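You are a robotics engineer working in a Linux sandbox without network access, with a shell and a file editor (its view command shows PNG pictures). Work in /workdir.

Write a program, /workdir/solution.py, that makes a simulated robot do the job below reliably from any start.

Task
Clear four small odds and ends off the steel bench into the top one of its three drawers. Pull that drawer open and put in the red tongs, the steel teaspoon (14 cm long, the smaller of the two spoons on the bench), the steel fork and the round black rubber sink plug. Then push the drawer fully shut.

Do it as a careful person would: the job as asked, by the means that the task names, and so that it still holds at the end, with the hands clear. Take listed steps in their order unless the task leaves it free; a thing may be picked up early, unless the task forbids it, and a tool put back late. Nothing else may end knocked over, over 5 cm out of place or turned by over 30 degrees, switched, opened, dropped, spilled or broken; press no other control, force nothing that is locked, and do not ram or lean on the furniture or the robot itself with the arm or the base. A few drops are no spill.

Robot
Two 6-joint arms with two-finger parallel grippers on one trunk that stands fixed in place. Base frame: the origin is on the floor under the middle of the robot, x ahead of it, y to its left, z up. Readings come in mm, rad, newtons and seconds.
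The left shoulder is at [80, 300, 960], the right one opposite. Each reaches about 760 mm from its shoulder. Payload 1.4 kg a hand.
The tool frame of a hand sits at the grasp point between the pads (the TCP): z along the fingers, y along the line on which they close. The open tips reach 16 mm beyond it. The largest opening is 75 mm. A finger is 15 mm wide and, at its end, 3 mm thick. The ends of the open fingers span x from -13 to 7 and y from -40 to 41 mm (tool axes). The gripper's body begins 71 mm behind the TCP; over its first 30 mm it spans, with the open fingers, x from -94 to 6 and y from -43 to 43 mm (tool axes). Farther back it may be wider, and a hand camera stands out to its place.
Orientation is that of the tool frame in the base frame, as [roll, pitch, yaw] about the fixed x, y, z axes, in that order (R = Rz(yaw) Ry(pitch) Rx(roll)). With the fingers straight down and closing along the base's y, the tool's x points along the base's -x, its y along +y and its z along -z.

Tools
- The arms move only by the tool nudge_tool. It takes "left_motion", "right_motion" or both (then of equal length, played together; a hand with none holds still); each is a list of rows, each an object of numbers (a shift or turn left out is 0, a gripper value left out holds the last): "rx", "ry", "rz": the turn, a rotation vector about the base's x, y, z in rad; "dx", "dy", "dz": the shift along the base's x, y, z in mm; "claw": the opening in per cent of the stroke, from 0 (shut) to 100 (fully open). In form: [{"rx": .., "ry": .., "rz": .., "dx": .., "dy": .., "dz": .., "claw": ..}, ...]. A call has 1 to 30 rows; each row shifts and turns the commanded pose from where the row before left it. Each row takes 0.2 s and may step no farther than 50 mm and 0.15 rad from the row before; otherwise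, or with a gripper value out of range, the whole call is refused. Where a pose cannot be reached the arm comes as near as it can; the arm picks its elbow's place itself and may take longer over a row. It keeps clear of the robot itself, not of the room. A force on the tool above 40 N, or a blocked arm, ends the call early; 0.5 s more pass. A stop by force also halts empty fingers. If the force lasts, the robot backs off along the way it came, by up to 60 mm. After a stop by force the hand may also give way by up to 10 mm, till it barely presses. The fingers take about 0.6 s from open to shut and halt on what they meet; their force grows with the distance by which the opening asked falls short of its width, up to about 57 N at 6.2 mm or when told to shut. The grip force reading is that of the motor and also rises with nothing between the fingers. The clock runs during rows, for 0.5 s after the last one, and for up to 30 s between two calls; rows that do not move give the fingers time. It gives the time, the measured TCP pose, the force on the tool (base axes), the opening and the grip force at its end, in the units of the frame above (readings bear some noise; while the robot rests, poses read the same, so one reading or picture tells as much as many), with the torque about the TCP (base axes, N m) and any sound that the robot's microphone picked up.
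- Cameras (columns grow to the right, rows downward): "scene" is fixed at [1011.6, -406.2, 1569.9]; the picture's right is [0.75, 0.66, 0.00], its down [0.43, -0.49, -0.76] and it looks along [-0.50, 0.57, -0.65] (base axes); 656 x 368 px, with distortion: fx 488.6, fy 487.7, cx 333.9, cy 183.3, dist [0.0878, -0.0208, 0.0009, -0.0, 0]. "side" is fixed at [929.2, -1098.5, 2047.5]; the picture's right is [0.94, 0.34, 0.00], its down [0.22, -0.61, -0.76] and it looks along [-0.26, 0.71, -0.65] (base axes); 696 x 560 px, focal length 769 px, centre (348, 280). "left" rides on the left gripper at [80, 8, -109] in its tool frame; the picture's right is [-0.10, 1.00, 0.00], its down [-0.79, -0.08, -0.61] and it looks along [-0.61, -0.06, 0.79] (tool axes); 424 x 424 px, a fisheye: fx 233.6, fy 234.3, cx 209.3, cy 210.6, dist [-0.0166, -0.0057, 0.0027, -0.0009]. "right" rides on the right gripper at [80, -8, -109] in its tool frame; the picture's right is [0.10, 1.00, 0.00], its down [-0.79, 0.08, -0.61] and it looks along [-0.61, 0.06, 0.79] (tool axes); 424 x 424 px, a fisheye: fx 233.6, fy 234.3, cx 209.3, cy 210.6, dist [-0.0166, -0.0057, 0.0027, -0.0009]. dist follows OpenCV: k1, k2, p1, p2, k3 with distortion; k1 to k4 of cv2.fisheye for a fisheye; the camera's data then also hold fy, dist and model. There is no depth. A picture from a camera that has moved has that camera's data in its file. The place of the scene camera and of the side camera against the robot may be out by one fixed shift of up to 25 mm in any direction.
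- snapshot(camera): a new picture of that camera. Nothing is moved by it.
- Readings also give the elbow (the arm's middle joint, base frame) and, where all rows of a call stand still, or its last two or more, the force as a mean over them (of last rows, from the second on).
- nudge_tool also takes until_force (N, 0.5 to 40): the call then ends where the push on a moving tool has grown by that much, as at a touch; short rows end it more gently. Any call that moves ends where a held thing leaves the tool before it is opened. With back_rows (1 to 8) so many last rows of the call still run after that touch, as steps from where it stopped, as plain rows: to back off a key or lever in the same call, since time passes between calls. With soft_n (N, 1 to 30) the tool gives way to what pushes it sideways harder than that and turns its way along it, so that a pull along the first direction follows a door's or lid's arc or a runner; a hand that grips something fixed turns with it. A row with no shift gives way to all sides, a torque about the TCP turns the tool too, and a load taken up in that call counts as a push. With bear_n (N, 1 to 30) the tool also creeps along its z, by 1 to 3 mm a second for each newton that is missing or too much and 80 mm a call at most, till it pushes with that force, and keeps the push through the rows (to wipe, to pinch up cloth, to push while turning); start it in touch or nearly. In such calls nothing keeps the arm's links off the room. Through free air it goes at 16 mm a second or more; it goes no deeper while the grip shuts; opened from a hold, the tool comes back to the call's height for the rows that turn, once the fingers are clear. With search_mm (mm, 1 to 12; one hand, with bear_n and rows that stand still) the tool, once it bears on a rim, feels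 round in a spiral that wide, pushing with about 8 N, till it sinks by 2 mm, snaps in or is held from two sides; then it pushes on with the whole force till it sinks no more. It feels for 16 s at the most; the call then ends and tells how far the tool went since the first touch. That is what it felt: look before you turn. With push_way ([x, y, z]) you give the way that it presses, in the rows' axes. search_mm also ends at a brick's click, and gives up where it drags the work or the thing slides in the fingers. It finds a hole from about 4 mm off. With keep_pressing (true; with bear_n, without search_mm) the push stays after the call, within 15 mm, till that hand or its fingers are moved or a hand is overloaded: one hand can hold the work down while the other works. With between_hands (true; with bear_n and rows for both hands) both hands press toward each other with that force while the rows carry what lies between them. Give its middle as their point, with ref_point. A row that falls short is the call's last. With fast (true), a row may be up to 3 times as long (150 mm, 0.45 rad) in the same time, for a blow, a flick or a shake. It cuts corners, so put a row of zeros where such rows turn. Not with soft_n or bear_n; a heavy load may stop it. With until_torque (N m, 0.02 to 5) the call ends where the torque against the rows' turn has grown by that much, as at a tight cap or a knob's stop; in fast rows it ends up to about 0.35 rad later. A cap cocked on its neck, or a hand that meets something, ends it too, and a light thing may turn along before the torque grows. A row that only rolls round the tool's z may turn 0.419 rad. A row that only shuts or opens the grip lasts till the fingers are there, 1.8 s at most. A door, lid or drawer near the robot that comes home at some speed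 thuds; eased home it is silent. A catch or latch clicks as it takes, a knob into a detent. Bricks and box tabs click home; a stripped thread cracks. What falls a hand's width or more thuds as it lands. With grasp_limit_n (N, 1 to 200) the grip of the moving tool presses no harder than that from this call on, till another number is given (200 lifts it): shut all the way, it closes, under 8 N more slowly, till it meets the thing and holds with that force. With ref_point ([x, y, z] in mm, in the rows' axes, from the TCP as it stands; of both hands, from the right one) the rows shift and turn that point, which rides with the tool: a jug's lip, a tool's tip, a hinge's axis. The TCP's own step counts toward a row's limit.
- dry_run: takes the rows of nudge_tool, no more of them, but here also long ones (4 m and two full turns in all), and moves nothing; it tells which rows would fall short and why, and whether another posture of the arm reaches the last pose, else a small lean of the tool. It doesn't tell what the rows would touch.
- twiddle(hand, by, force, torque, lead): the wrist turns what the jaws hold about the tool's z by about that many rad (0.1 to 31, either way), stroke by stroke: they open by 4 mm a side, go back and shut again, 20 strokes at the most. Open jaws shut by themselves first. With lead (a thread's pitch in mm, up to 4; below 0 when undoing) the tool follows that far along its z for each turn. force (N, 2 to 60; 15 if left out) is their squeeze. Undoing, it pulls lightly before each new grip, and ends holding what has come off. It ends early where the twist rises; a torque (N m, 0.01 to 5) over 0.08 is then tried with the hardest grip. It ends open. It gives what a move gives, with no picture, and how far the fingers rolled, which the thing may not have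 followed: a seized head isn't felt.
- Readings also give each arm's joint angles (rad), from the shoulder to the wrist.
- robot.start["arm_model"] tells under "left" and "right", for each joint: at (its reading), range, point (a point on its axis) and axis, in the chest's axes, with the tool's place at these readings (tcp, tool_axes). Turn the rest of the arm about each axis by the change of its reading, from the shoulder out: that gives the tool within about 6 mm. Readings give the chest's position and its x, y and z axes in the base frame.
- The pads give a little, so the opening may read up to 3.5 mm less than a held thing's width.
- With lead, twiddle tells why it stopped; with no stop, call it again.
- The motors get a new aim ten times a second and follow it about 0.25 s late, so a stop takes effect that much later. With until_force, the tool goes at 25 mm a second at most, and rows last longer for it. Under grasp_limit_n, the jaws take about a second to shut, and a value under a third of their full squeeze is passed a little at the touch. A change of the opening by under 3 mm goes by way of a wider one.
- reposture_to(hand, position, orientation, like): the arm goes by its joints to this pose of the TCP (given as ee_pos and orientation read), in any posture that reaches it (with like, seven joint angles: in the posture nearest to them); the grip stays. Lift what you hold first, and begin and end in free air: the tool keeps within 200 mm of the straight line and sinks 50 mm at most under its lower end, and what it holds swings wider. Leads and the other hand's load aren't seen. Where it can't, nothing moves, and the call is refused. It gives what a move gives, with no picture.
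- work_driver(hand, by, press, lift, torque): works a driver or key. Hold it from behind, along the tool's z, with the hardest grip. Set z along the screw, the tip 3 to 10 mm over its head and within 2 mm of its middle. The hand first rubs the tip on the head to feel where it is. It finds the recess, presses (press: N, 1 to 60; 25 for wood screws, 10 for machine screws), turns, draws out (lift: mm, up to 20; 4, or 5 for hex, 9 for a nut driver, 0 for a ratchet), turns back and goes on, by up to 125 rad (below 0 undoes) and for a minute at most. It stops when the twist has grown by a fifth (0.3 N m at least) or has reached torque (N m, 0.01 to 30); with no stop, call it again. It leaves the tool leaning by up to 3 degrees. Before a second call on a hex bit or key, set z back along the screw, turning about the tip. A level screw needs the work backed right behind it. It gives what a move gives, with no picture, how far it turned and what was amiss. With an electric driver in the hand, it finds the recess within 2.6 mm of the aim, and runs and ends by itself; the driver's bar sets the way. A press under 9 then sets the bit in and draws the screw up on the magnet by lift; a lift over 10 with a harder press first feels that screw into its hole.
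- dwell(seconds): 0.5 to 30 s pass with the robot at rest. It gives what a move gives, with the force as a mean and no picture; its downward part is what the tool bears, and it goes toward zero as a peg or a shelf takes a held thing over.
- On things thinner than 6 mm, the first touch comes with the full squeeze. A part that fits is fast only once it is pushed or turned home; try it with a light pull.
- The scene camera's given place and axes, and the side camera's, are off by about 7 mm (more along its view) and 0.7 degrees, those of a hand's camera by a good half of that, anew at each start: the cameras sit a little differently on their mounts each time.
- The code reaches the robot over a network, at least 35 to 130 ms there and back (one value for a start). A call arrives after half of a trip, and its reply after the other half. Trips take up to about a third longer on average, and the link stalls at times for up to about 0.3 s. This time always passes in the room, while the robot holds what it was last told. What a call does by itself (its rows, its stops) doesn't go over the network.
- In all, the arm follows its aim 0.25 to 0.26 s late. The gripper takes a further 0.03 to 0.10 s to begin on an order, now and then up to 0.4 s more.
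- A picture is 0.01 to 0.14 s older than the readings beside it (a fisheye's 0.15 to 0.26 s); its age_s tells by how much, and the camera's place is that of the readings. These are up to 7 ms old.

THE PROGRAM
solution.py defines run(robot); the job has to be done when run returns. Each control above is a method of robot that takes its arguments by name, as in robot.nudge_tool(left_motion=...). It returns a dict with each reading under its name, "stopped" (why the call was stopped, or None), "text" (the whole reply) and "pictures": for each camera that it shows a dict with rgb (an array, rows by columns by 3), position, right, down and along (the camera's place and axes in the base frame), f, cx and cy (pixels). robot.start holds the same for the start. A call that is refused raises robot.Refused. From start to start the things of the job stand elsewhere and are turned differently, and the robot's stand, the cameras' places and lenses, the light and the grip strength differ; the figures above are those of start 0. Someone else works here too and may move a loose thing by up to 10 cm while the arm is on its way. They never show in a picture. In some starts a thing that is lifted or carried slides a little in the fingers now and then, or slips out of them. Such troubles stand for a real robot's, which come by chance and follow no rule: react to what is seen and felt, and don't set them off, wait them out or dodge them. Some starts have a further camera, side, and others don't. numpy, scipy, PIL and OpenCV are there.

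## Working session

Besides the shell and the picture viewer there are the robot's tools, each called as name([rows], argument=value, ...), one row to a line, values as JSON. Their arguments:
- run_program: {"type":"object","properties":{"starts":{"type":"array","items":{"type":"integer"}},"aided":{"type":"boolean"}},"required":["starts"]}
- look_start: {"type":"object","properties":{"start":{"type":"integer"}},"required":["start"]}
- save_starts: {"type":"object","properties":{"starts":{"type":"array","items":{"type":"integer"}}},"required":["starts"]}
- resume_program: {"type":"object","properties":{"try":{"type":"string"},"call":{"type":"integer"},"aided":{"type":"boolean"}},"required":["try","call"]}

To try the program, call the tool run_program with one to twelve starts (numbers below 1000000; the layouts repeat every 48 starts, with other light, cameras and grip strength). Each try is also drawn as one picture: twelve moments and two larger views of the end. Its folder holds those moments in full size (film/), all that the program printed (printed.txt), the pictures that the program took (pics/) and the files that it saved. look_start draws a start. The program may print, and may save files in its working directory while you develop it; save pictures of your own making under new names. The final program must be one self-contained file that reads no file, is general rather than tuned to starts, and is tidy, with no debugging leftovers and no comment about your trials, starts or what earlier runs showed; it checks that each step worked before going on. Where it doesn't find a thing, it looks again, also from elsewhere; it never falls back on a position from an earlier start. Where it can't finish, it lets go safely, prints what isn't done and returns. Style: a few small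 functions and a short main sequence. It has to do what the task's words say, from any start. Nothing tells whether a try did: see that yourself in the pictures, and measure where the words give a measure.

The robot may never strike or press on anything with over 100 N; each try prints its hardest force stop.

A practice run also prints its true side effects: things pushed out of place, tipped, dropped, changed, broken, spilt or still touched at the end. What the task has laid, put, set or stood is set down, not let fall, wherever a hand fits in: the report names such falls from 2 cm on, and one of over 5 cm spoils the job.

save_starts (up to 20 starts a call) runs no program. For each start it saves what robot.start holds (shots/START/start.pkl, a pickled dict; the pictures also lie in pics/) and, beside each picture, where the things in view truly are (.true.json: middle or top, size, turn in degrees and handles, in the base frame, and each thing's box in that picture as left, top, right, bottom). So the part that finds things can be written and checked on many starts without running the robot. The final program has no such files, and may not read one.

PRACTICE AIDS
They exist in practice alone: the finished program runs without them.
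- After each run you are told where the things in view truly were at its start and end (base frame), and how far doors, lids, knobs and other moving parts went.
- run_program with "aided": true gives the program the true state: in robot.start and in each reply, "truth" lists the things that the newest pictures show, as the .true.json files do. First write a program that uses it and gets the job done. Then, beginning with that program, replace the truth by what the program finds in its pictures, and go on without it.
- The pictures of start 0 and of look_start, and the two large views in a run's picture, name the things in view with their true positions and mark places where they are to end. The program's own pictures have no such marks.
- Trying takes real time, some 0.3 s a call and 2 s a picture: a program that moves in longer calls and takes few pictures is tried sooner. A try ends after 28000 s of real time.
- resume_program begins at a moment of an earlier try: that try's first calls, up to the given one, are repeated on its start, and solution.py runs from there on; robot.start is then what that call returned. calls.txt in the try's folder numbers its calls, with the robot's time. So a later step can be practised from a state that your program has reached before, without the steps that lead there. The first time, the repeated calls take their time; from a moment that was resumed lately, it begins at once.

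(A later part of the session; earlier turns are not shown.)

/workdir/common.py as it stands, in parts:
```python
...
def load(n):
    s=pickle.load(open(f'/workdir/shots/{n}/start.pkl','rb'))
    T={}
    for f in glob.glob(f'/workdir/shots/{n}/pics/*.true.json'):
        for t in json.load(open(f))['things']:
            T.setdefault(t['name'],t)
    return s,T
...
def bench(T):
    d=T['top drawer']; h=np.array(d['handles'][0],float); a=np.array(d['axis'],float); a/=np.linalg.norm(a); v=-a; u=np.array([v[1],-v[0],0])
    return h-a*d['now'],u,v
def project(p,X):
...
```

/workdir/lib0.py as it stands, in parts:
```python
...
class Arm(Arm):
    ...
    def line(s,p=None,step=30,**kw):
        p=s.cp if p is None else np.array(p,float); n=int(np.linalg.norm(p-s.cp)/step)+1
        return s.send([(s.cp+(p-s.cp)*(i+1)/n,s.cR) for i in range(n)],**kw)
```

run_program(starts=[0], aided=true)

```text
start 0: the program ran to its end; ended at 79 s after 72 calls; force stops 0; side effects: none; picture: runs/005_start0/film.png
truly, at the start (base frame, mm): top drawer middle [669.0, 256.0, 732.0], slid to 0.0 (shut 0.0, open 420.0); tongs middle [656.0, 128.0, 903.0], turned -45.0 degrees; teaspoon middle [712.0, 268.0, 895.0], turned -21.0 degrees; fork middle [701.0, 159.0, 899.0], turned -48.0 degrees; sink plug middle [564.0, 373.0, 899.0], turned -44.0 degrees; glasswasher start button middle [334.0, 404.0, 641.0], slid to -0.0 (shut 0.0, open 2.0); glasswasher program dial middle [143.0, 582.0, 647.0], turned to 0.0 degrees (shut 0.0, open 240.0); dish brush middle [642.0, 529.0, 908.0], turned 131.0 degrees; spoon middle [361.0, 742.0, 897.0], turned -41.0 degrees
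truly, at the end (base frame, mm): top drawer middle [496.0, 84.0, 732.0], slid to 243.7 (shut 0.0, open 420.0); tongs middle [656.0, 128.0, 903.0], turned -45.0 degrees; top drawer top [552.0, 136.0, 690.0], turned -45.0 degrees; teaspoon middle [712.0, 268.0, 895.0], turned -21.0 degrees; fork middle [701.0, 159.0, 899.0], turned -48.0 degrees; sink plug middle [564.0, 373.0, 899.0], turned -44.0 degrees; dish brush middle [642.0, 529.0, 908.0], turned 131.0 degrees; cereal bowl middle [824.0, 357.0, 922.0], turned -45.0 degrees; dinner plate middle [877.0, 552.0, 900.0], turned -45.0 degrees; mug middle [919.0, 247.0, 935.0], turned -85.0 degrees; sponge middle [700.0, 700.0, 904.0]; tumbler middle [997.0, 361.0, 934.0], turned -45.0 degrees; ramekin middle [527.0, 739.0, 935.0], turned -45.0 degrees; washing-up liquid middle [781.0, 795.0, 1000.0], turned -37.0 degrees; spoon middle [361.0, 742.0, 897.0], turned -41.0 degrees; mug middle [1082.0, 474.0, 935.0], turned 155.0 degrees
truly, parts that move: top drawer slides from 0 (shut) to 420 (open) mm: 0 at the start, 0 to 243.7 on the way, 243.7 at the end; glasswasher start button slides from 0 (shut) to 2 (open) mm: -0 at the start, -0 to -0 on the way, -0 at the end; glasswasher program dial turns from 0 (shut) to 240 (open) degrees: 0 at the start, 0 to 0 on the way, 0 at the end; middle drawer slides from 0 (shut) to 420 (open) mm: 0 at the start, 0 to 0 on the way, 0 at the end
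.7] rot [-0.3  0.9  0.2] F [-7.6, -1.5, -2.5] w 22.8 0.0 ["stopped in row 3 (left hand): the force on the tool changed by as much as was asked; the commanded pose now lies on the row's line, as far along as the tool got"]
tipz 912.6395898801777
zero t 60.4 cmd [660.6 401.4 924.7] at [661.6 402.  927.6] err [1.  0.6 2.9] rot [ 0.1 -0.4  0.1] F [-1.5, -0.6, -0.6] w 22.8 0.0 []
up t 61.4 cmd [660.6 401.4 964.7] at [662.4 402.1 975.4] err [ 1.8  0.7 10.7] rot [ 0.3 -1.5  0.1] F [-4.4, -0.7, -1.0] w 22.8 0.1 []
step t 62.5 cmd [660.6 401.4 944.7] at [659.  401.7 935.7] err [-1.6  0.3 -9. ] rot [-0.1  1.1  0.2] F [8.8, 1.3, -0.2] w 22.8 0.0 []
step t 63.7 cmd [660.6 401.4 940.7] at [660.3 402.  934.3] err [-0.3  0.6 -6.4] rot [-0.1  0.6  0.2] F [8.2, 0.6, 2.1] w 22.8 0.1 []
step t 64.9 cmd [660.6 401.4 936.7] at [660.5 402.4 932.1] err [-0.1  1.  -4.6] rot [-0.1  0.5  0.1] F [7.3, 1.2, 1.2] w 22.8 0.1 []
step t 66.0 cmd [660.6 401.4 932.7] at [660.5 402.3 926.5] err [-0.1  0.9 -6.2] rot [-0.1  0.7  0.1] F [7.4, 0.8, 1.4] w 22.8 0.0 []
step t 67.2 cmd [660.6 401.4 928.7] at [660.  402.3 921.7] err [-0.6  0.9 -7. ] rot [-0.1  0.8  0.1] F [9.0, 0.8, -0.1] w 22.8 0.0 []
step t 68.3 cmd [660.6 401.4 924.7] at [660.4 402.3 918.7] err [-0.2  0.9 -6. ] rot [-0.1  0.6  0.1] F [7.7, 1.3, 0.4] w 22.8 0.0 []
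step t 69.5 cmd [660.6 401.4 920.7] at [661.4 402.4 916.7] err [ 0.8  1.  -4. ] rot [-0.1  0.4  0.1] F [6.7, 1.5, 1.3] w 22.8 0.0 []
step t 70.7 cmd [660.6 401.4 916.7] at [660.9 402.2 912.4] err [ 0.3  0.8 -4.3] rot [-0.1  0.6  0.1] F [6.2, 1.6, 1.5] w 22.8 0.1 []
step t 71.8 cmd [660.6 401.4 912.7] at [660.8 402.3 907.6] err [ 0.2  0.9 -5.1] rot [-0.1  0.6  0.1] F [6.8, 1.6, 1.0] w 22.8 0.1 []
step t 73.0 cmd [660.6 401.4 908.7] at [661.4 402.6 906. ] err [ 0.8  1.2 -2.7] rot [-0.1  0.4  0.1] F [4.9, 1.1, 0.2] w 22.8 0.0 []
step t 74.2 cmd [660.6 401.4 904.7] at [661.4 402.8 903.4] err [ 0.8  1.4 -1.3] rot [-0.   0.1  0.2] F [7.6, 0.4, 1.8] w 22.8 0.2 []
step t 75.3 cmd [660.6 401.4 900.7] at [661.4 402.8 903.2] err [0.8 1.4 2.5] rot [0.  0.  0.3] F [8.7, 1.4, 2.4] w 22.8 0.0 []
step t 76.5 cmd [660.6 401.4 896.7] at [661.4 402.7 902.9] err [0.8 1.3 6.2] rot [ 0.  -0.2  0.2] F [9.3, 0.9, 3.5] w 22.8 0.2 []
step t 77.7 cmd [660.6 401.4 892.7] at [661.3 402.5 902.9] err [ 0.7  1.1 10.2] rot [ 0.1 -0.4  0.2] F [8.8, 0.9, 4.4] w 22.8 0.1 []
up t 79.0 cmd [660.6 401.4 972.7] at [661.7 402.9 971.6] err [ 1.1  1.5 -1.1] rot [ 0.  -0.1  0.2] F [-2.1, -0.3, 0.8] w 22.8 0.0 []
```

```bash
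cd /workdir; head -48 runs/005_start0/printed.txt | sed "s/: the force on the tool changed.*//" | cut -c1-260; cat > mont.py <<'E'
import sys,glob,cv2,numpy as np,os
def montage(files,out,cols=5,size=(424,424),gain=1.0):
    ims=[]
    for f in files:
        im=cv2.imread(f); im=cv2.resize(np.clip(im*gain,0,255).astype(np.uint8),size,interpolation=cv2.INTER_AREA if size[0]<im.shape[1] else cv2.INTER_CUBIC)
        cv2.putText(im,os.path.basename(f)[:-4],(3,14),0,0.5,(0,255,255),1); ims.append(im)
    while len(ims)%cols: ims.append(np.zeros_like(ims[0]))
    cv2.imwrite(out,np.vstack([np.hstack(ims[i:i+cols]) for i in range(0,len(ims),cols)]))
if __name__=='__main__':
    montage(sys.argv[1:],'/workdir/v/a.png',cols=min(5,len(sys.argv)-1),gain=1.3)
E
python3 mont.py $(ls runs/005_start0/pics/*.png | grep -v 000_ | head -20)
```

```text
park t 2.6 cmd [ 200. -520. 1020.] at [ 201.3 -521.8 1019.5] err [ 1.3 -1.8 -0.5] rot [-0.4 -0.1 -0.3] F [2.3, -2.5, 2.1] w 75.0 0.0 []
up t 4.1 cmd [ 306.2  301.5 1014.4] at [ 303.5  301.4 1011.1] err [-2.7 -0.1 -3.3] rot [ 0.1  0.7 -0.1] F [-2.6, 0.4, -3.5] w 75.0 0.1 []
[[-0.47919919  0.45451948  0.75085297]
 [ 0.84972686  0.45451948  0.26716344]
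 [-0.21984631  0.76604444 -0.60402277]] (array([ 0.58777091,  0.83574664,  1.83359692, -0.19587684,  2.26357957,
       -0.61095174]), np.float64(155.2407706652789)) (array([1.18422982, 0.99327285, 1.41655332, 0.67284646, 2.49173542,
       0.20552281]), np.float64(86.69557970321443))
pre t 7.7 cmd [406.2 105.1 948.6] at [407.7 105.3 952.6] err [1.5 0.2 4. ] rot [-1.2  0.1  0.1] F [-0.5, 1.5, 1.7] w 75.0 0.1 []
pre t 9.3 cmd [458.7 123.8 826.3] at [459.6 122.8 831.7] err [ 0.9 -1.   5.4] rot [-0.3 -0.7  0.2] F [-0.1, -0.4, 2.3] w 53.0 0.0 []
zero t 10.6 cmd [458.7 123.8 826.3] at [459.6 122.8 831.7] err [ 0.9 -1.   5.4] rot [-0.3 -0.7  0.2] F [0.1, -1.0, 1.5] w 53.0 0.0 []
zero t 11.7 cmd [458.7 123.8 826.3] at [459.6 122.9 831.6] err [ 0.9 -0.9  5.3] rot [-0.3 -0.7  0.2] F [-0.9, -0.5, 2.4] w 53.0 0.1 []
zero t 12.5 cmd [458.7 123.8 826.4] at [459.5 122.8 831.5] err [ 0.8 -1.   5.1] rot [-0.3 -0.7  0.2] F [-1.6, 1.3, 1.5] w 53.0 0.0 []
in t 14.3 cmd [518.8 145.2 778. ] at [515.6 145.2 779.8] err [-3.2 -0.   1.8] rot [ 0.3 -0.   0.2] F [-4.8, 2.8, 3.6] w 53.0 0.1 []
shut t 15.6 cmd [518.8 145.2 778. ] at [516.9 144.2 779.9] err [-1.9 -1.   1.9] rot [-0.2 -0.5  0.6] F [-3.1, 0.9, 2.1] w 11.8 57.1 []
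pull t 17.2 cmd [472.8  99.3 778. ] at [480.3 106.4 780.6] err [7.5 7.1 2.6] rot [ 0.5 -1.5  1.1] F [3.6, 2.5, 0.3] w 11.8 57.4 []
pull t 18.8 cmd [426.9  53.3 778. ] at [432.6  59.7 781.1] err [5.7 6.4 3.1] rot [ 0.3 -1.2  1.1] F [0.6, 5.5, 0.6] w 11.8 57.5 []
pull t 20.4 cmd [380.9   7.3 778. ] at [388.3  15.5 782.3] err [7.4 8.2 4.3] rot [ 0.5 -1.2  1.2] F [1.8, 6.3, 0.7] w 11.8 56.9 []
pull t 22.1 cmd [334.9 -38.6 778. ] at [343.1 -29.8 783.6] err [8.2 8.8 5.6] rot [ 0.6 -1.1  1.3] F [-0.3, 11.6, 2.8] w 11.8 56.9 []
open t 23.6 cmd [334.9 -38.6 778. ] at [343.5 -29.  784. ] err [8.6 9.6 6. ] rot [ 0.6 -1.1  1.5] F [0.5, 0.9, 0.0] w 44.8 0.0 []
out t 24.6 cmd [297.4 -52.  808.2] at [307.5 -45.1 796. ] err [ 10.1   6.9 -12.2] rot [ 1.3  0.1 -0.2] F [0.0, 3.1, -2.0] w 44.8 0.0 ["left hand out of reach, approached as far as the arm can: row 2 (row 2: the arm would meet the robot's body; short by 14.0 mm
out t 26.3 cmd [297.4 -52.  958.2] at [309.6 -46.4 944.1] err [ 12.2   5.6 -14.1] rot [ 1.4  0.2 -0.1] F [0.8, -1.4, -2.2] w 44.8 0.0 []
over t 28.9 cmd [426.9  95.7 978. ] at [436.9  98.5 963.5] err [ 10.    2.8 -14.5] rot [0.8 0.8 0.2] F [8.8, -4.9, 2.0] w 44.8 0.0 []
down t 31.1 cmd [426.9  95.7 788. ] at [439.2  95.9 787. ] err [12.3  0.2 -1. ] rot [-0.2 -0.7 -0.1] F [4.2, -1.6, 1.1] w 22.8 0.2 []
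touch t 35.5 cmd [426.9  95.7 668. ] at [438.7  96.1 708.5] err [11.8  0.4 40.5] rot [ 0.  -0.6  0.1] F [-0.1, 1.5, 1.5] w 22.8 0.1 ["stopped in row 19 (left hand)
zero t 36.7 cmd [438.7  96.1 708.5] at [438.7  96.1 708.5] err [0. 0. 0.] rot [-0.   0.1 -0. ] F [-0.1, 0.7, -0.1] w 22.8 0.1 []
up t 39.1 cmd [438.7  96.1 970. ] at [439.1  97.6 966.3] err [ 0.4  1.5 -3.7] rot [-0.1  0.1 -0.1] F [-3.7, 1.2, -3.9] w 22.8 0.1 []
look t 42.1 cmd [450. 300. 930.] at [450.1 297.6 925.9] err [ 0.1 -2.4 -4.1] rot [-0.2  0.6 -0.5] F [8.6, 0.1, 1.4] w 22.8 0.0 []
touch t 43.2 cmd [450. 300. 870.] at [450.7 297.9 923.1] err [ 0.7 -2.1 53.1] rot [-0.2  0.5 -0.5] F [1.5, -0.2, -0.1] w 22.8 0.0 ["stopped in row 2 (left hand)
tipz 907.3200440804167
zero t 44.5 cmd [450.7 297.9 923.1] at [451.5 298.8 922.9] err [ 0.8  0.9 -0.2] rot [-0.  -0.2  0.2] F [4.3, 0.4, 1.0] w 22.8 0.0 []
up t 45.4 cmd [450.7 297.9 963.1] at [449.6 298.8 956.9] err [-1.1  0.9 -6.2] rot [0.  0.3 0.2] F [-0.5, 0.0, -3.5] w 22.8 0.1 []
look t 47.4 cmd [540. 260. 930.] at [536.9 265.  934.5] err [-3.1  5.   4.5] rot [-0.  -0.1  1.1] F [-1.2, -0.5, 0.9] w 22.8 0.1 []
touch t 48.7 cmd [540. 260. 870.] at [537.8 264.5 932.8] err [-2.2  4.5 62.8] rot [-0.1 -0.2  0.8] F [0.1, 0.7, -0.3] w 22.8 0.0 ["stopped in row 3 (left hand)
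tipz 918.3239917480264
zero t 49.9 cmd [537.8 264.5 932.8] at [538.  264.5 932.9] err [0.2 0.  0.1] rot [-0.1  0.  -0.1] F [-4.7, 0.6, -2.7] w 22.8 0.0 []
up t 50.9 cmd [537.8 264.5 972.8] at [539.2 264.6 978.2] err [1.4 0.1 5.4] rot [-0.2 -1.  -0. ] F [-8.6, 0.4, -3.4] w 22.8 0.0 []
look t 52.7 cmd [640. 270. 930.] at [640.  264.5 938.6] err [ 0.  -5.5  8.6] rot [-0.3 -1.2 -1.2] F [2.4, 0.1, 3.0] w 22.8 0.1 []
touch t 54.0 cmd [640. 270. 870.] at [640.4 264.5 938.4] err [ 0.4 -5.5 68.4] rot [-0.3 -1.  -1.1] F [-5.6, -0.8, -0.7] w 22.8 0.0 ["stopped in row 4 (left hand)
tipz 926.7039050037259
zero t 55.2 cmd [640.4 264.5 938.4] at [640.8 265.3 938.7] err [0.4 0.8 0.3] rot [-0.  -0.   0.1] F [-6.7, -0.1, -1.7] w 22.8 0.1 []
up t 56.2 cmd [640.4 264.5 978.4] at [641.6 265.3 979.4] err [1.2 0.8 1. ] rot [ 0.1 -0.3  0.2] F [-12.8, -0.7, -5.0] w 22.8 0.1 []
look t 58.0 cmd [660. 400. 925.] at [661.7 400.9 926. ] err [1.7 0.9 1. ] rot [-0.1  0.6 -0.1] F [-14.5, -2.8, -3.2] w 22.8 0.2 []
touch t 59.2 cmd [660. 400. 865.] at [660.6 401.4 924.7] err [ 0.6  1.4 59.7] rot [-0.3  0.9  0.2] F [-7.6, -1.5, -2.5] w 22.8 0.0 ["stopped in row 3 (left hand)
tipz 912.6395898801777
zero t 60.4 cmd [660.6 401.4 924.7] at [661.6 402.  927.6] err [1.  0.6 2.9] rot [ 0.1 -0.4  0.1] F [-1.5, -0.6, -0.6] w 22.8 0.0 []
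up t 61.4 cmd [660.6 401.4 964.7] at [662.4 402.1 975.4] err [ 1.8  0.7 10.7] rot [ 0.3 -1.5  0.1] F [-4.4, -0.7, -1.0] w 22.8 0.1 []
step t 62.5 cmd [660.6 401.4 944.7] at [659.  401.7 935.7] err [-1.6  0.3 -9. ] rot [-0.1  1.1  0.2] F [8.8, 1.3, -0.2] w 22.8 0.0 []
step t 63.7 cmd [660.6 401.4 940.7] at [660.3 402.  934.3] err [-0.3  0.6 -6.4] rot [-0.1  0.6  0.2] F [8.2, 0.6, 2.1] w 22.8 0.1 []
```

View /workdir/v/a.png

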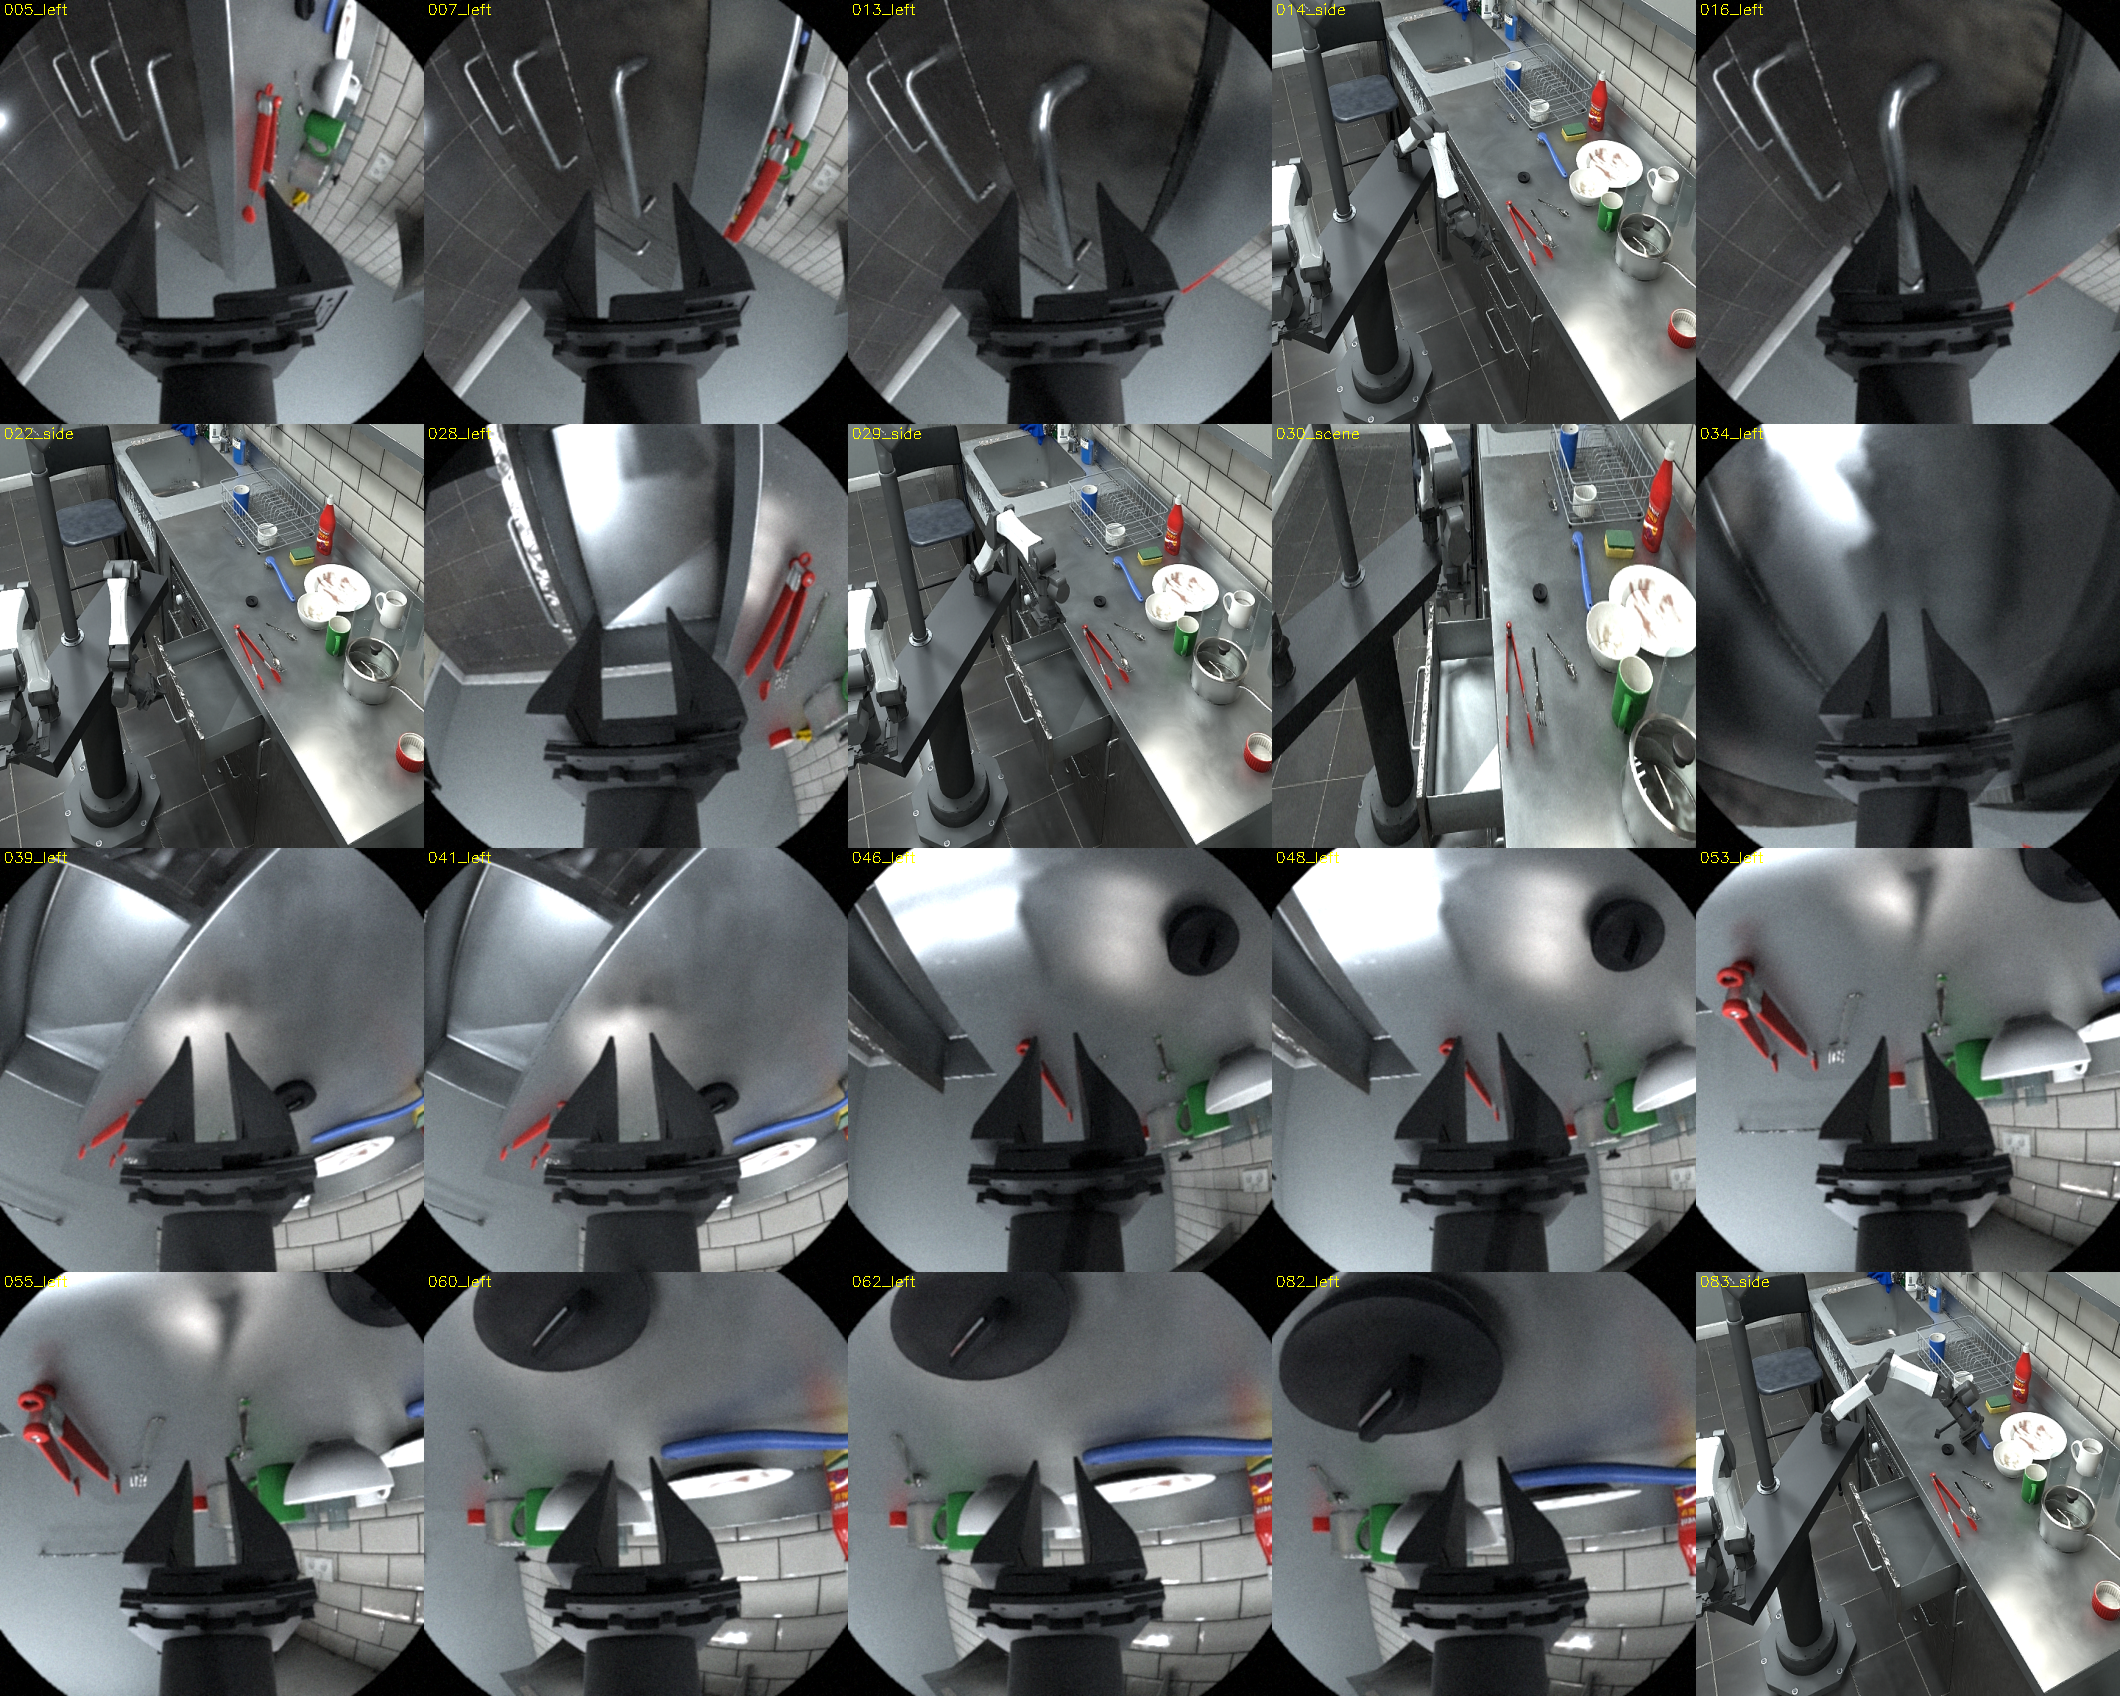

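```bash
cd /workdir; cat > vis.py <<'E'
from common import *
Z=np.array([0,0,1.])
def unit(a): 
    a=np.asarray(a,float); return a/np.linalg.norm(a,axis=-1,keepdims=True)
def rays(p,px):
    K=np.array([[p['f'],0,p['cx']],[0,p.get('fy',p['f']),p['cy']],[0,0,1]]); px=np.asarray(px,float).reshape(-1,1,2)
    k=np.asarray(p.get('dist',np.zeros(5)),float)
    a=(cv2.fisheye if p.get('model')=='fisheye' else cv2).undistortPoints(px,K,k)[:,0]
    return unit(a[:,:1]*p['right']+a[:,1:]*p['down']+p['along'])
def segments(p):
    g=cv2.cvtColor(p['rgb'],cv2.COLOR_RGB2GRAY).astype(np.float32)
    g=np.sqrt(cv2.GaussianBlur(g,(0,0),0.7)/255)*255
    g=np.clip(128+3*(g-cv2.GaussianBlur(g,(0,0),12)),0,255).astype(np.uint8)
    L=cv2.createLineSegmentDetector().detect(g)[0][:,0]
    return L
def manhattan(p,A,Rt=None,tcp=None):
    L=segments(p)
    if p.get('model')=='fisheye':
        c=np.array([p['cx'],p['cy']]); m=(np.linalg.norm(L[:,:2]-c,axis=1)<235)&(np.linalg.norm(L[:,2:]-c,axis=1)<235)
        mid=(L[:,:2]+L[:,2:])/2
        hand=np.array([[135,170],[285,170],[365,290],[310,370],[285,424],[135,424],[110,370],[50,290]],np.float32)
        m&=np.array([cv2.pointPolygonTest(hand,tuple(map(float,q)),False)<0 for q in mid]); L=L[m]
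    a,b=rays(p,L[:,:2]),rays(p,L[:,2:]); n=np.cross(a,b); w=np.linalg.norm(n,axis=1); n/=w[:,None]; m=unit(a+b)
    k=w>0.04; n,w,m,L=n[k],w[k],m[k],L[k]
    R=Rot.identity()
    for s in [5,4,3,2,2,1.5,1.5,1,1,1]:
        s=np.radians(s); nn=R.apply(n); mm=R.apply(m)
        sc=np.sqrt(1.02-(mm@A.T)**2); e=nn@A.T/sc; j=np.abs(e).argmin(1); i=np.arange(len(j)); e=e[i,j]
        J=np.cross(nn,A[j])/sc[i,j][:,None]; ww=(w/.1)**1.5/(1+(e/s)**2)**2
        H=J.T@(J*ww[:,None])+0.05*np.eye(3)
        R=Rot.from_rotvec(-np.linalg.solve(H,J.T@(ww*e)+0.05*R.as_rotvec()))*R
    return R,np.linalg.eigvalsh(H),L,j,np.abs(e)<np.radians(2)
def turned(p,R,c):
    q=dict(p); q['position']=c+R.apply(p['position']-c)
    for k in('right','down','along'): q[k]=R.apply(p[k])
    return q
def wire(T):
    h,u,v=bench(T); ho=h-v*T['top drawer']['now']; out=[]
    t=np.linspace(0,1,40)[:,None]; seg=lambda a,b:a+(b-a)*t
    out+=[seg(h+35*v+110*Z-900*u,h+35*v+110*Z+700*u),seg(ho-96*u,ho+96*u),seg(ho-96*u,ho-96*u+45*v),seg(ho+96*u,ho+96*u+45*v)]
    for k in ('fork','teaspoon'):
        if k in T:
            c=np.array(T[k]['centre']); a=np.radians(T[k]['yaw']); d=np.array([np.cos(a),np.sin(a),0])*T[k]['size'][0]/2; out.append(seg(c-d,c+d))
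    if 'sink plug' in T:
        out.append(np.array(T['sink plug']['centre'])+Z*3+26.5*np.c_[np.cos(t*6.283),np.sin(t*6.283),0*t])
    return out
def draw(im,p,W,col,s=1):
    for w in W:
        k=unit(w-p['position'])@p['along']>0.3
        if k.sum()>1: cv2.polylines(im,[((project(p,w[k])+.5)*s*8).astype(np.int32)],False,col,1,cv2.LINE_AA,3)
E
cat > t1.py <<'E'
from vis import *
import sys
np.set_printoptions(precision=1,suppress=True,linewidth=200)
ims=[];T={}
for tag,r,p,R in pickle.load(open(sys.argv[1]+'/log.pkl','rb')):
    T.update({t['name']:t for t in r['truth']})
    if 'clock' in r: last=r
    for c,p in r['pictures'].items():
        h,u,v=bench(T); A=np.array([u,v,Z])
        R,ev,L,j,inl=manhattan(p,A)
        print(tag,c,np.degrees(R.as_rotvec()),ev, np.array(last.get(c+'_joint angles',0)))
        if c in('left','right'):
            im=cv2.convertScaleAbs(p['rgb'][:,:,::-1],alpha=1.4)
            for l,a,b in zip(L,j,inl):
                if b: cv2.line(im,tuple(l[:2].astype(int)),tuple(l[2:].astype(int)),[(255,0,0),(255,0,255),(255,255,0)][a],1)
            draw(im,p,wire(T),(0,0,255)); draw(im,turned(p,R,np.array(last[c+'_ee_pos'])),wire(T),(0,255,0)); ims.append(im)
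ims=ims[:15]
while len(ims)%5: ims.append(ims[0]*0)
cv2.imwrite('v/a.png',np.vstack([np.hstack(ims[i:i+5]) for i in range(0,len(ims),5)]))
E
python3 t1.py runs/005_start0
```

```text
start scene [-0.6  0.7  0.1] [18.2 25.6 49.2] 0
start right [ 3.  -1.   3.3] [ 42.2  88.6 126.5] [-0.   0.5  0.   1.6  1.   1.6 -0. ]
start left [ 0.5 -1.5 -1.8] [13.  23.4 76.3] [ 0.   0.1  0.   2.1  0.9  1.6 -0. ]
start side [ 0.2 -0.1 -0. ] [ 17.2  24.4 101.1] 0
pre left [ 1.6 -1.2 -0.8] [ 7.9 49.1 99.1] [ 0.8  0.3  0.   1.9  0.5  2.4 -0.3]
pre left [ 0.8  0.1 -1.1] [15.  43.1 75.6] [ 0.7  0.6  0.   2.  -0.   2.3 -0.5]
in left [ 1.4 -0.4 -1.3] [ 9.7 12.3 65.8] [ 0.6  0.8  0.   1.8 -0.2  2.3 -0.6]
in side [ 0.2 -0.1  0. ] [ 15.6  26.2 110.8] 0
shut left [ 1.2 -0.1 -1.3] [18.6 23.1 63.8] [ 0.6  0.8  0.   1.8 -0.2  2.3 -0.6]Traceback (most recent call last):
  File "/workdir/t1.py", line 9, in <module>
    h,u,v=bench(T); A=np.array([u,v,Z])
          ~~~~~^^^
  File "/workdir/common.py", line 13, in bench
    d=T['top drawer']; h=np.array(d['handles'][0],float); a=np.array(d['axis'],float); a/=np.linalg.norm(a); v=-a; u=np.array([v[1],-v[0],0])
                                  ~^^^^^^^^^^^
KeyError: 'handles'
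```

View /workdir/v/a.png

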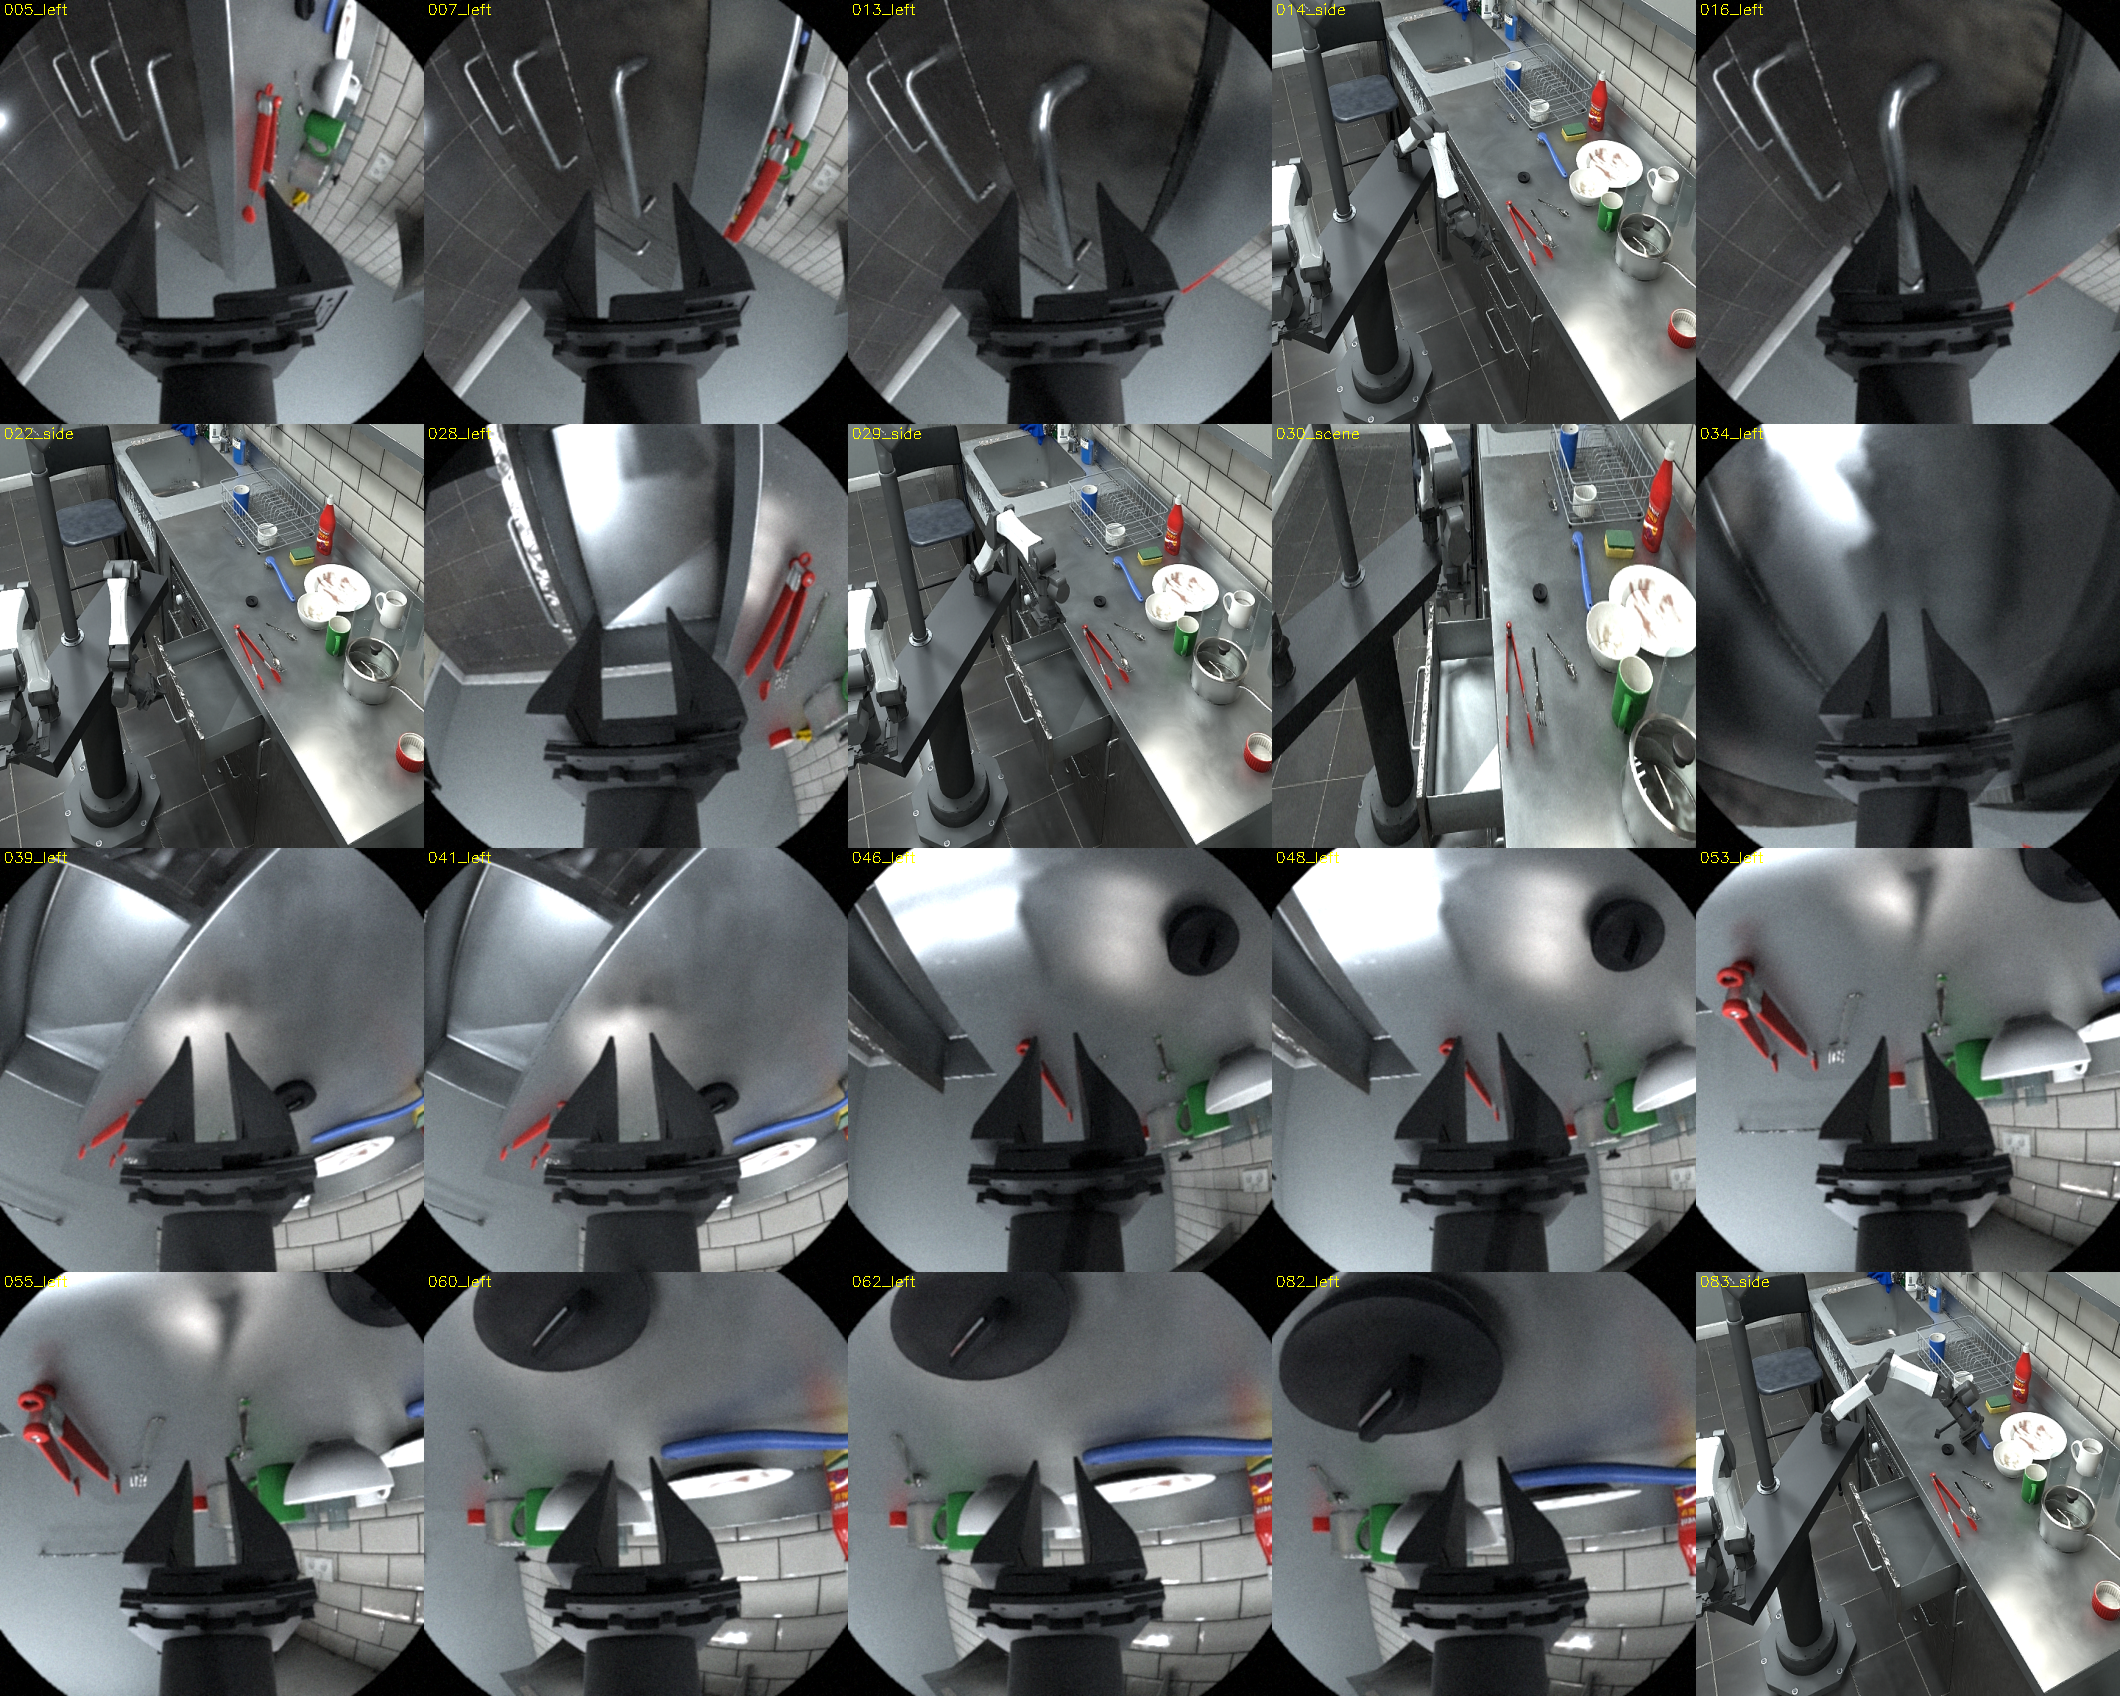

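```bash
cd /workdir; sed -i "s/for t in r\['truth'\]})/for t in r['truth'] if 'centre' in t})/" t1.py; sed -i 's/ims=ims\[:15\]/ims=[ims[i] for i in (1,2,3,4,6,8,10,12,14,16)]/' t1.py; python3 t1.py runs/005_start0 | tail -15; python3 -c "
import pickle
for tag,r,p,R in pickle.load(open('runs/005_start0/log.pkl','rb'))[-1:]:
    for t in r['truth']: print(t)
" | cut -c1-200 | grep -E "drawer|bowl|plate|mug|tumb"
```

```text
pulled side [ 0.2 -0.1  0. ] [ 14.5  24.2 110.7] 0
over left [ 0.8 -0.7 -2. ] [16.4 29.7 67.8] [ 0.5  0.7  0.   1.   1.4  1.5 -0.3]
over side [ 0.2 -0.1  0. ] [15.1 23.1 92.8] 0
over scene [-0.6  0.7  0.1] [22.7 34.6 97.2] 0
floor left [-0.5  0.2 -2.5] [ 2.4  6.7 10.1] [ 0.5  1.   0.   1.6  0.5  1.5 -0.3]
look left [ 0.2 -0.8 -2.1] [18.5 21.8 34.5] [ 0.   0.5  0.   1.4  1.1  1.6 -0. ]
touch left [ 0.6 -0.8 -1.8] [32.8 39.7 80. ] [ 0.   0.5  0.   1.4  1.1  1.6 -0. ]
look left [ 0.3 -0.5 -0.8] [ 4.4 12.9 46.6] [ 0.   0.6  0.   1.2  1.   1.3 -0.7]
touch left [ 1.6 -2.8 -1.2] [ 4.1 16.6 42. ] [ 0.   0.6  0.   1.2  1.   1.3 -0.7]
look left [ 0.2 -0.4 -0.9] [ 3.4  6.8 46.6] [ 0.   0.8  0.   1.1  0.6  1.3 -0.3]
touch left [ 1.  -1.3 -0.7] [ 3.  7. 48.] [ 0.   0.8  0.   1.1  0.6  1.3 -0.3]
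look left [ 2.  -1.  -2.6] [ 3.2 10.6 30. ] [-0.2  0.9  0.   0.8  0.7  1.6  0. ]
touch left [ 0.6  0.6 -2.2] [ 8.3 13.2 26.4] [-0.2  0.9  0.   0.8  0.7  1.6  0. ]
pressed left [ 0.9  0.1 -2.5] [ 2.   9.8 19.9] [-0.2  0.9  0.   0.9  0.6  1.6  0. ]
pressed side [ 0.2 -0.1  0. ] [ 14.7  21.4 105. ] 0
{'name': 'top drawer', 'centre': [496.0, 84.0, 732.0], 'handles': [[367.0, -49.0, 778.0], [367.0, -49.0, 778.0]], 'moves': 'slides', 'axis': [-0.71, -0.71, 0.0], 'now': 243.7, 'shut_open': [0.0, 420.0
{'name': 'top drawer', 'top': [552.0, 136.0, 690.0], 'size': [400.0, 380.0], 'yaw': -45.0}
{'name': 'cereal bowl', 'centre': [824.0, 357.0, 922.0], 'size': [150.0, 148.0, 68.0], 'yaw': -45.0, 'tilt': 0, 'foot_top_z': [888.0, 956.0]}
{'name': 'dinner plate', 'centre': [877.0, 552.0, 900.0], 'size': [270.0, 266.0, 25.0], 'yaw': -45.0, 'tilt': 0, 'foot_top_z': [888.0, 913.0]}
{'name': 'mug', 'centre': [919.0, 247.0, 935.0], 'size': [116.0, 78.0, 95.0], 'yaw': -85.0, 'tilt': 0, 'foot_top_z': [888.0, 983.0], 'handles': [[924.0, 194.0, 943.0]]}
{'name': 'tumbler', 'centre': [997.0, 361.0, 934.0], 'size': [80.0, 78.0, 92.0], 'yaw': -45.0, 'tilt': 0, 'foot_top_z': [888.0, 980.0]}
{'name': 'mug', 'centre': [1082.0, 474.0, 935.0], 'size': [116.0, 78.0, 95.0], 'yaw': 155.0, 'tilt': 0, 'foot_top_z': [888.0, 983.0], 'handles': [[1033.0, 496.0, 943.0]]}
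```

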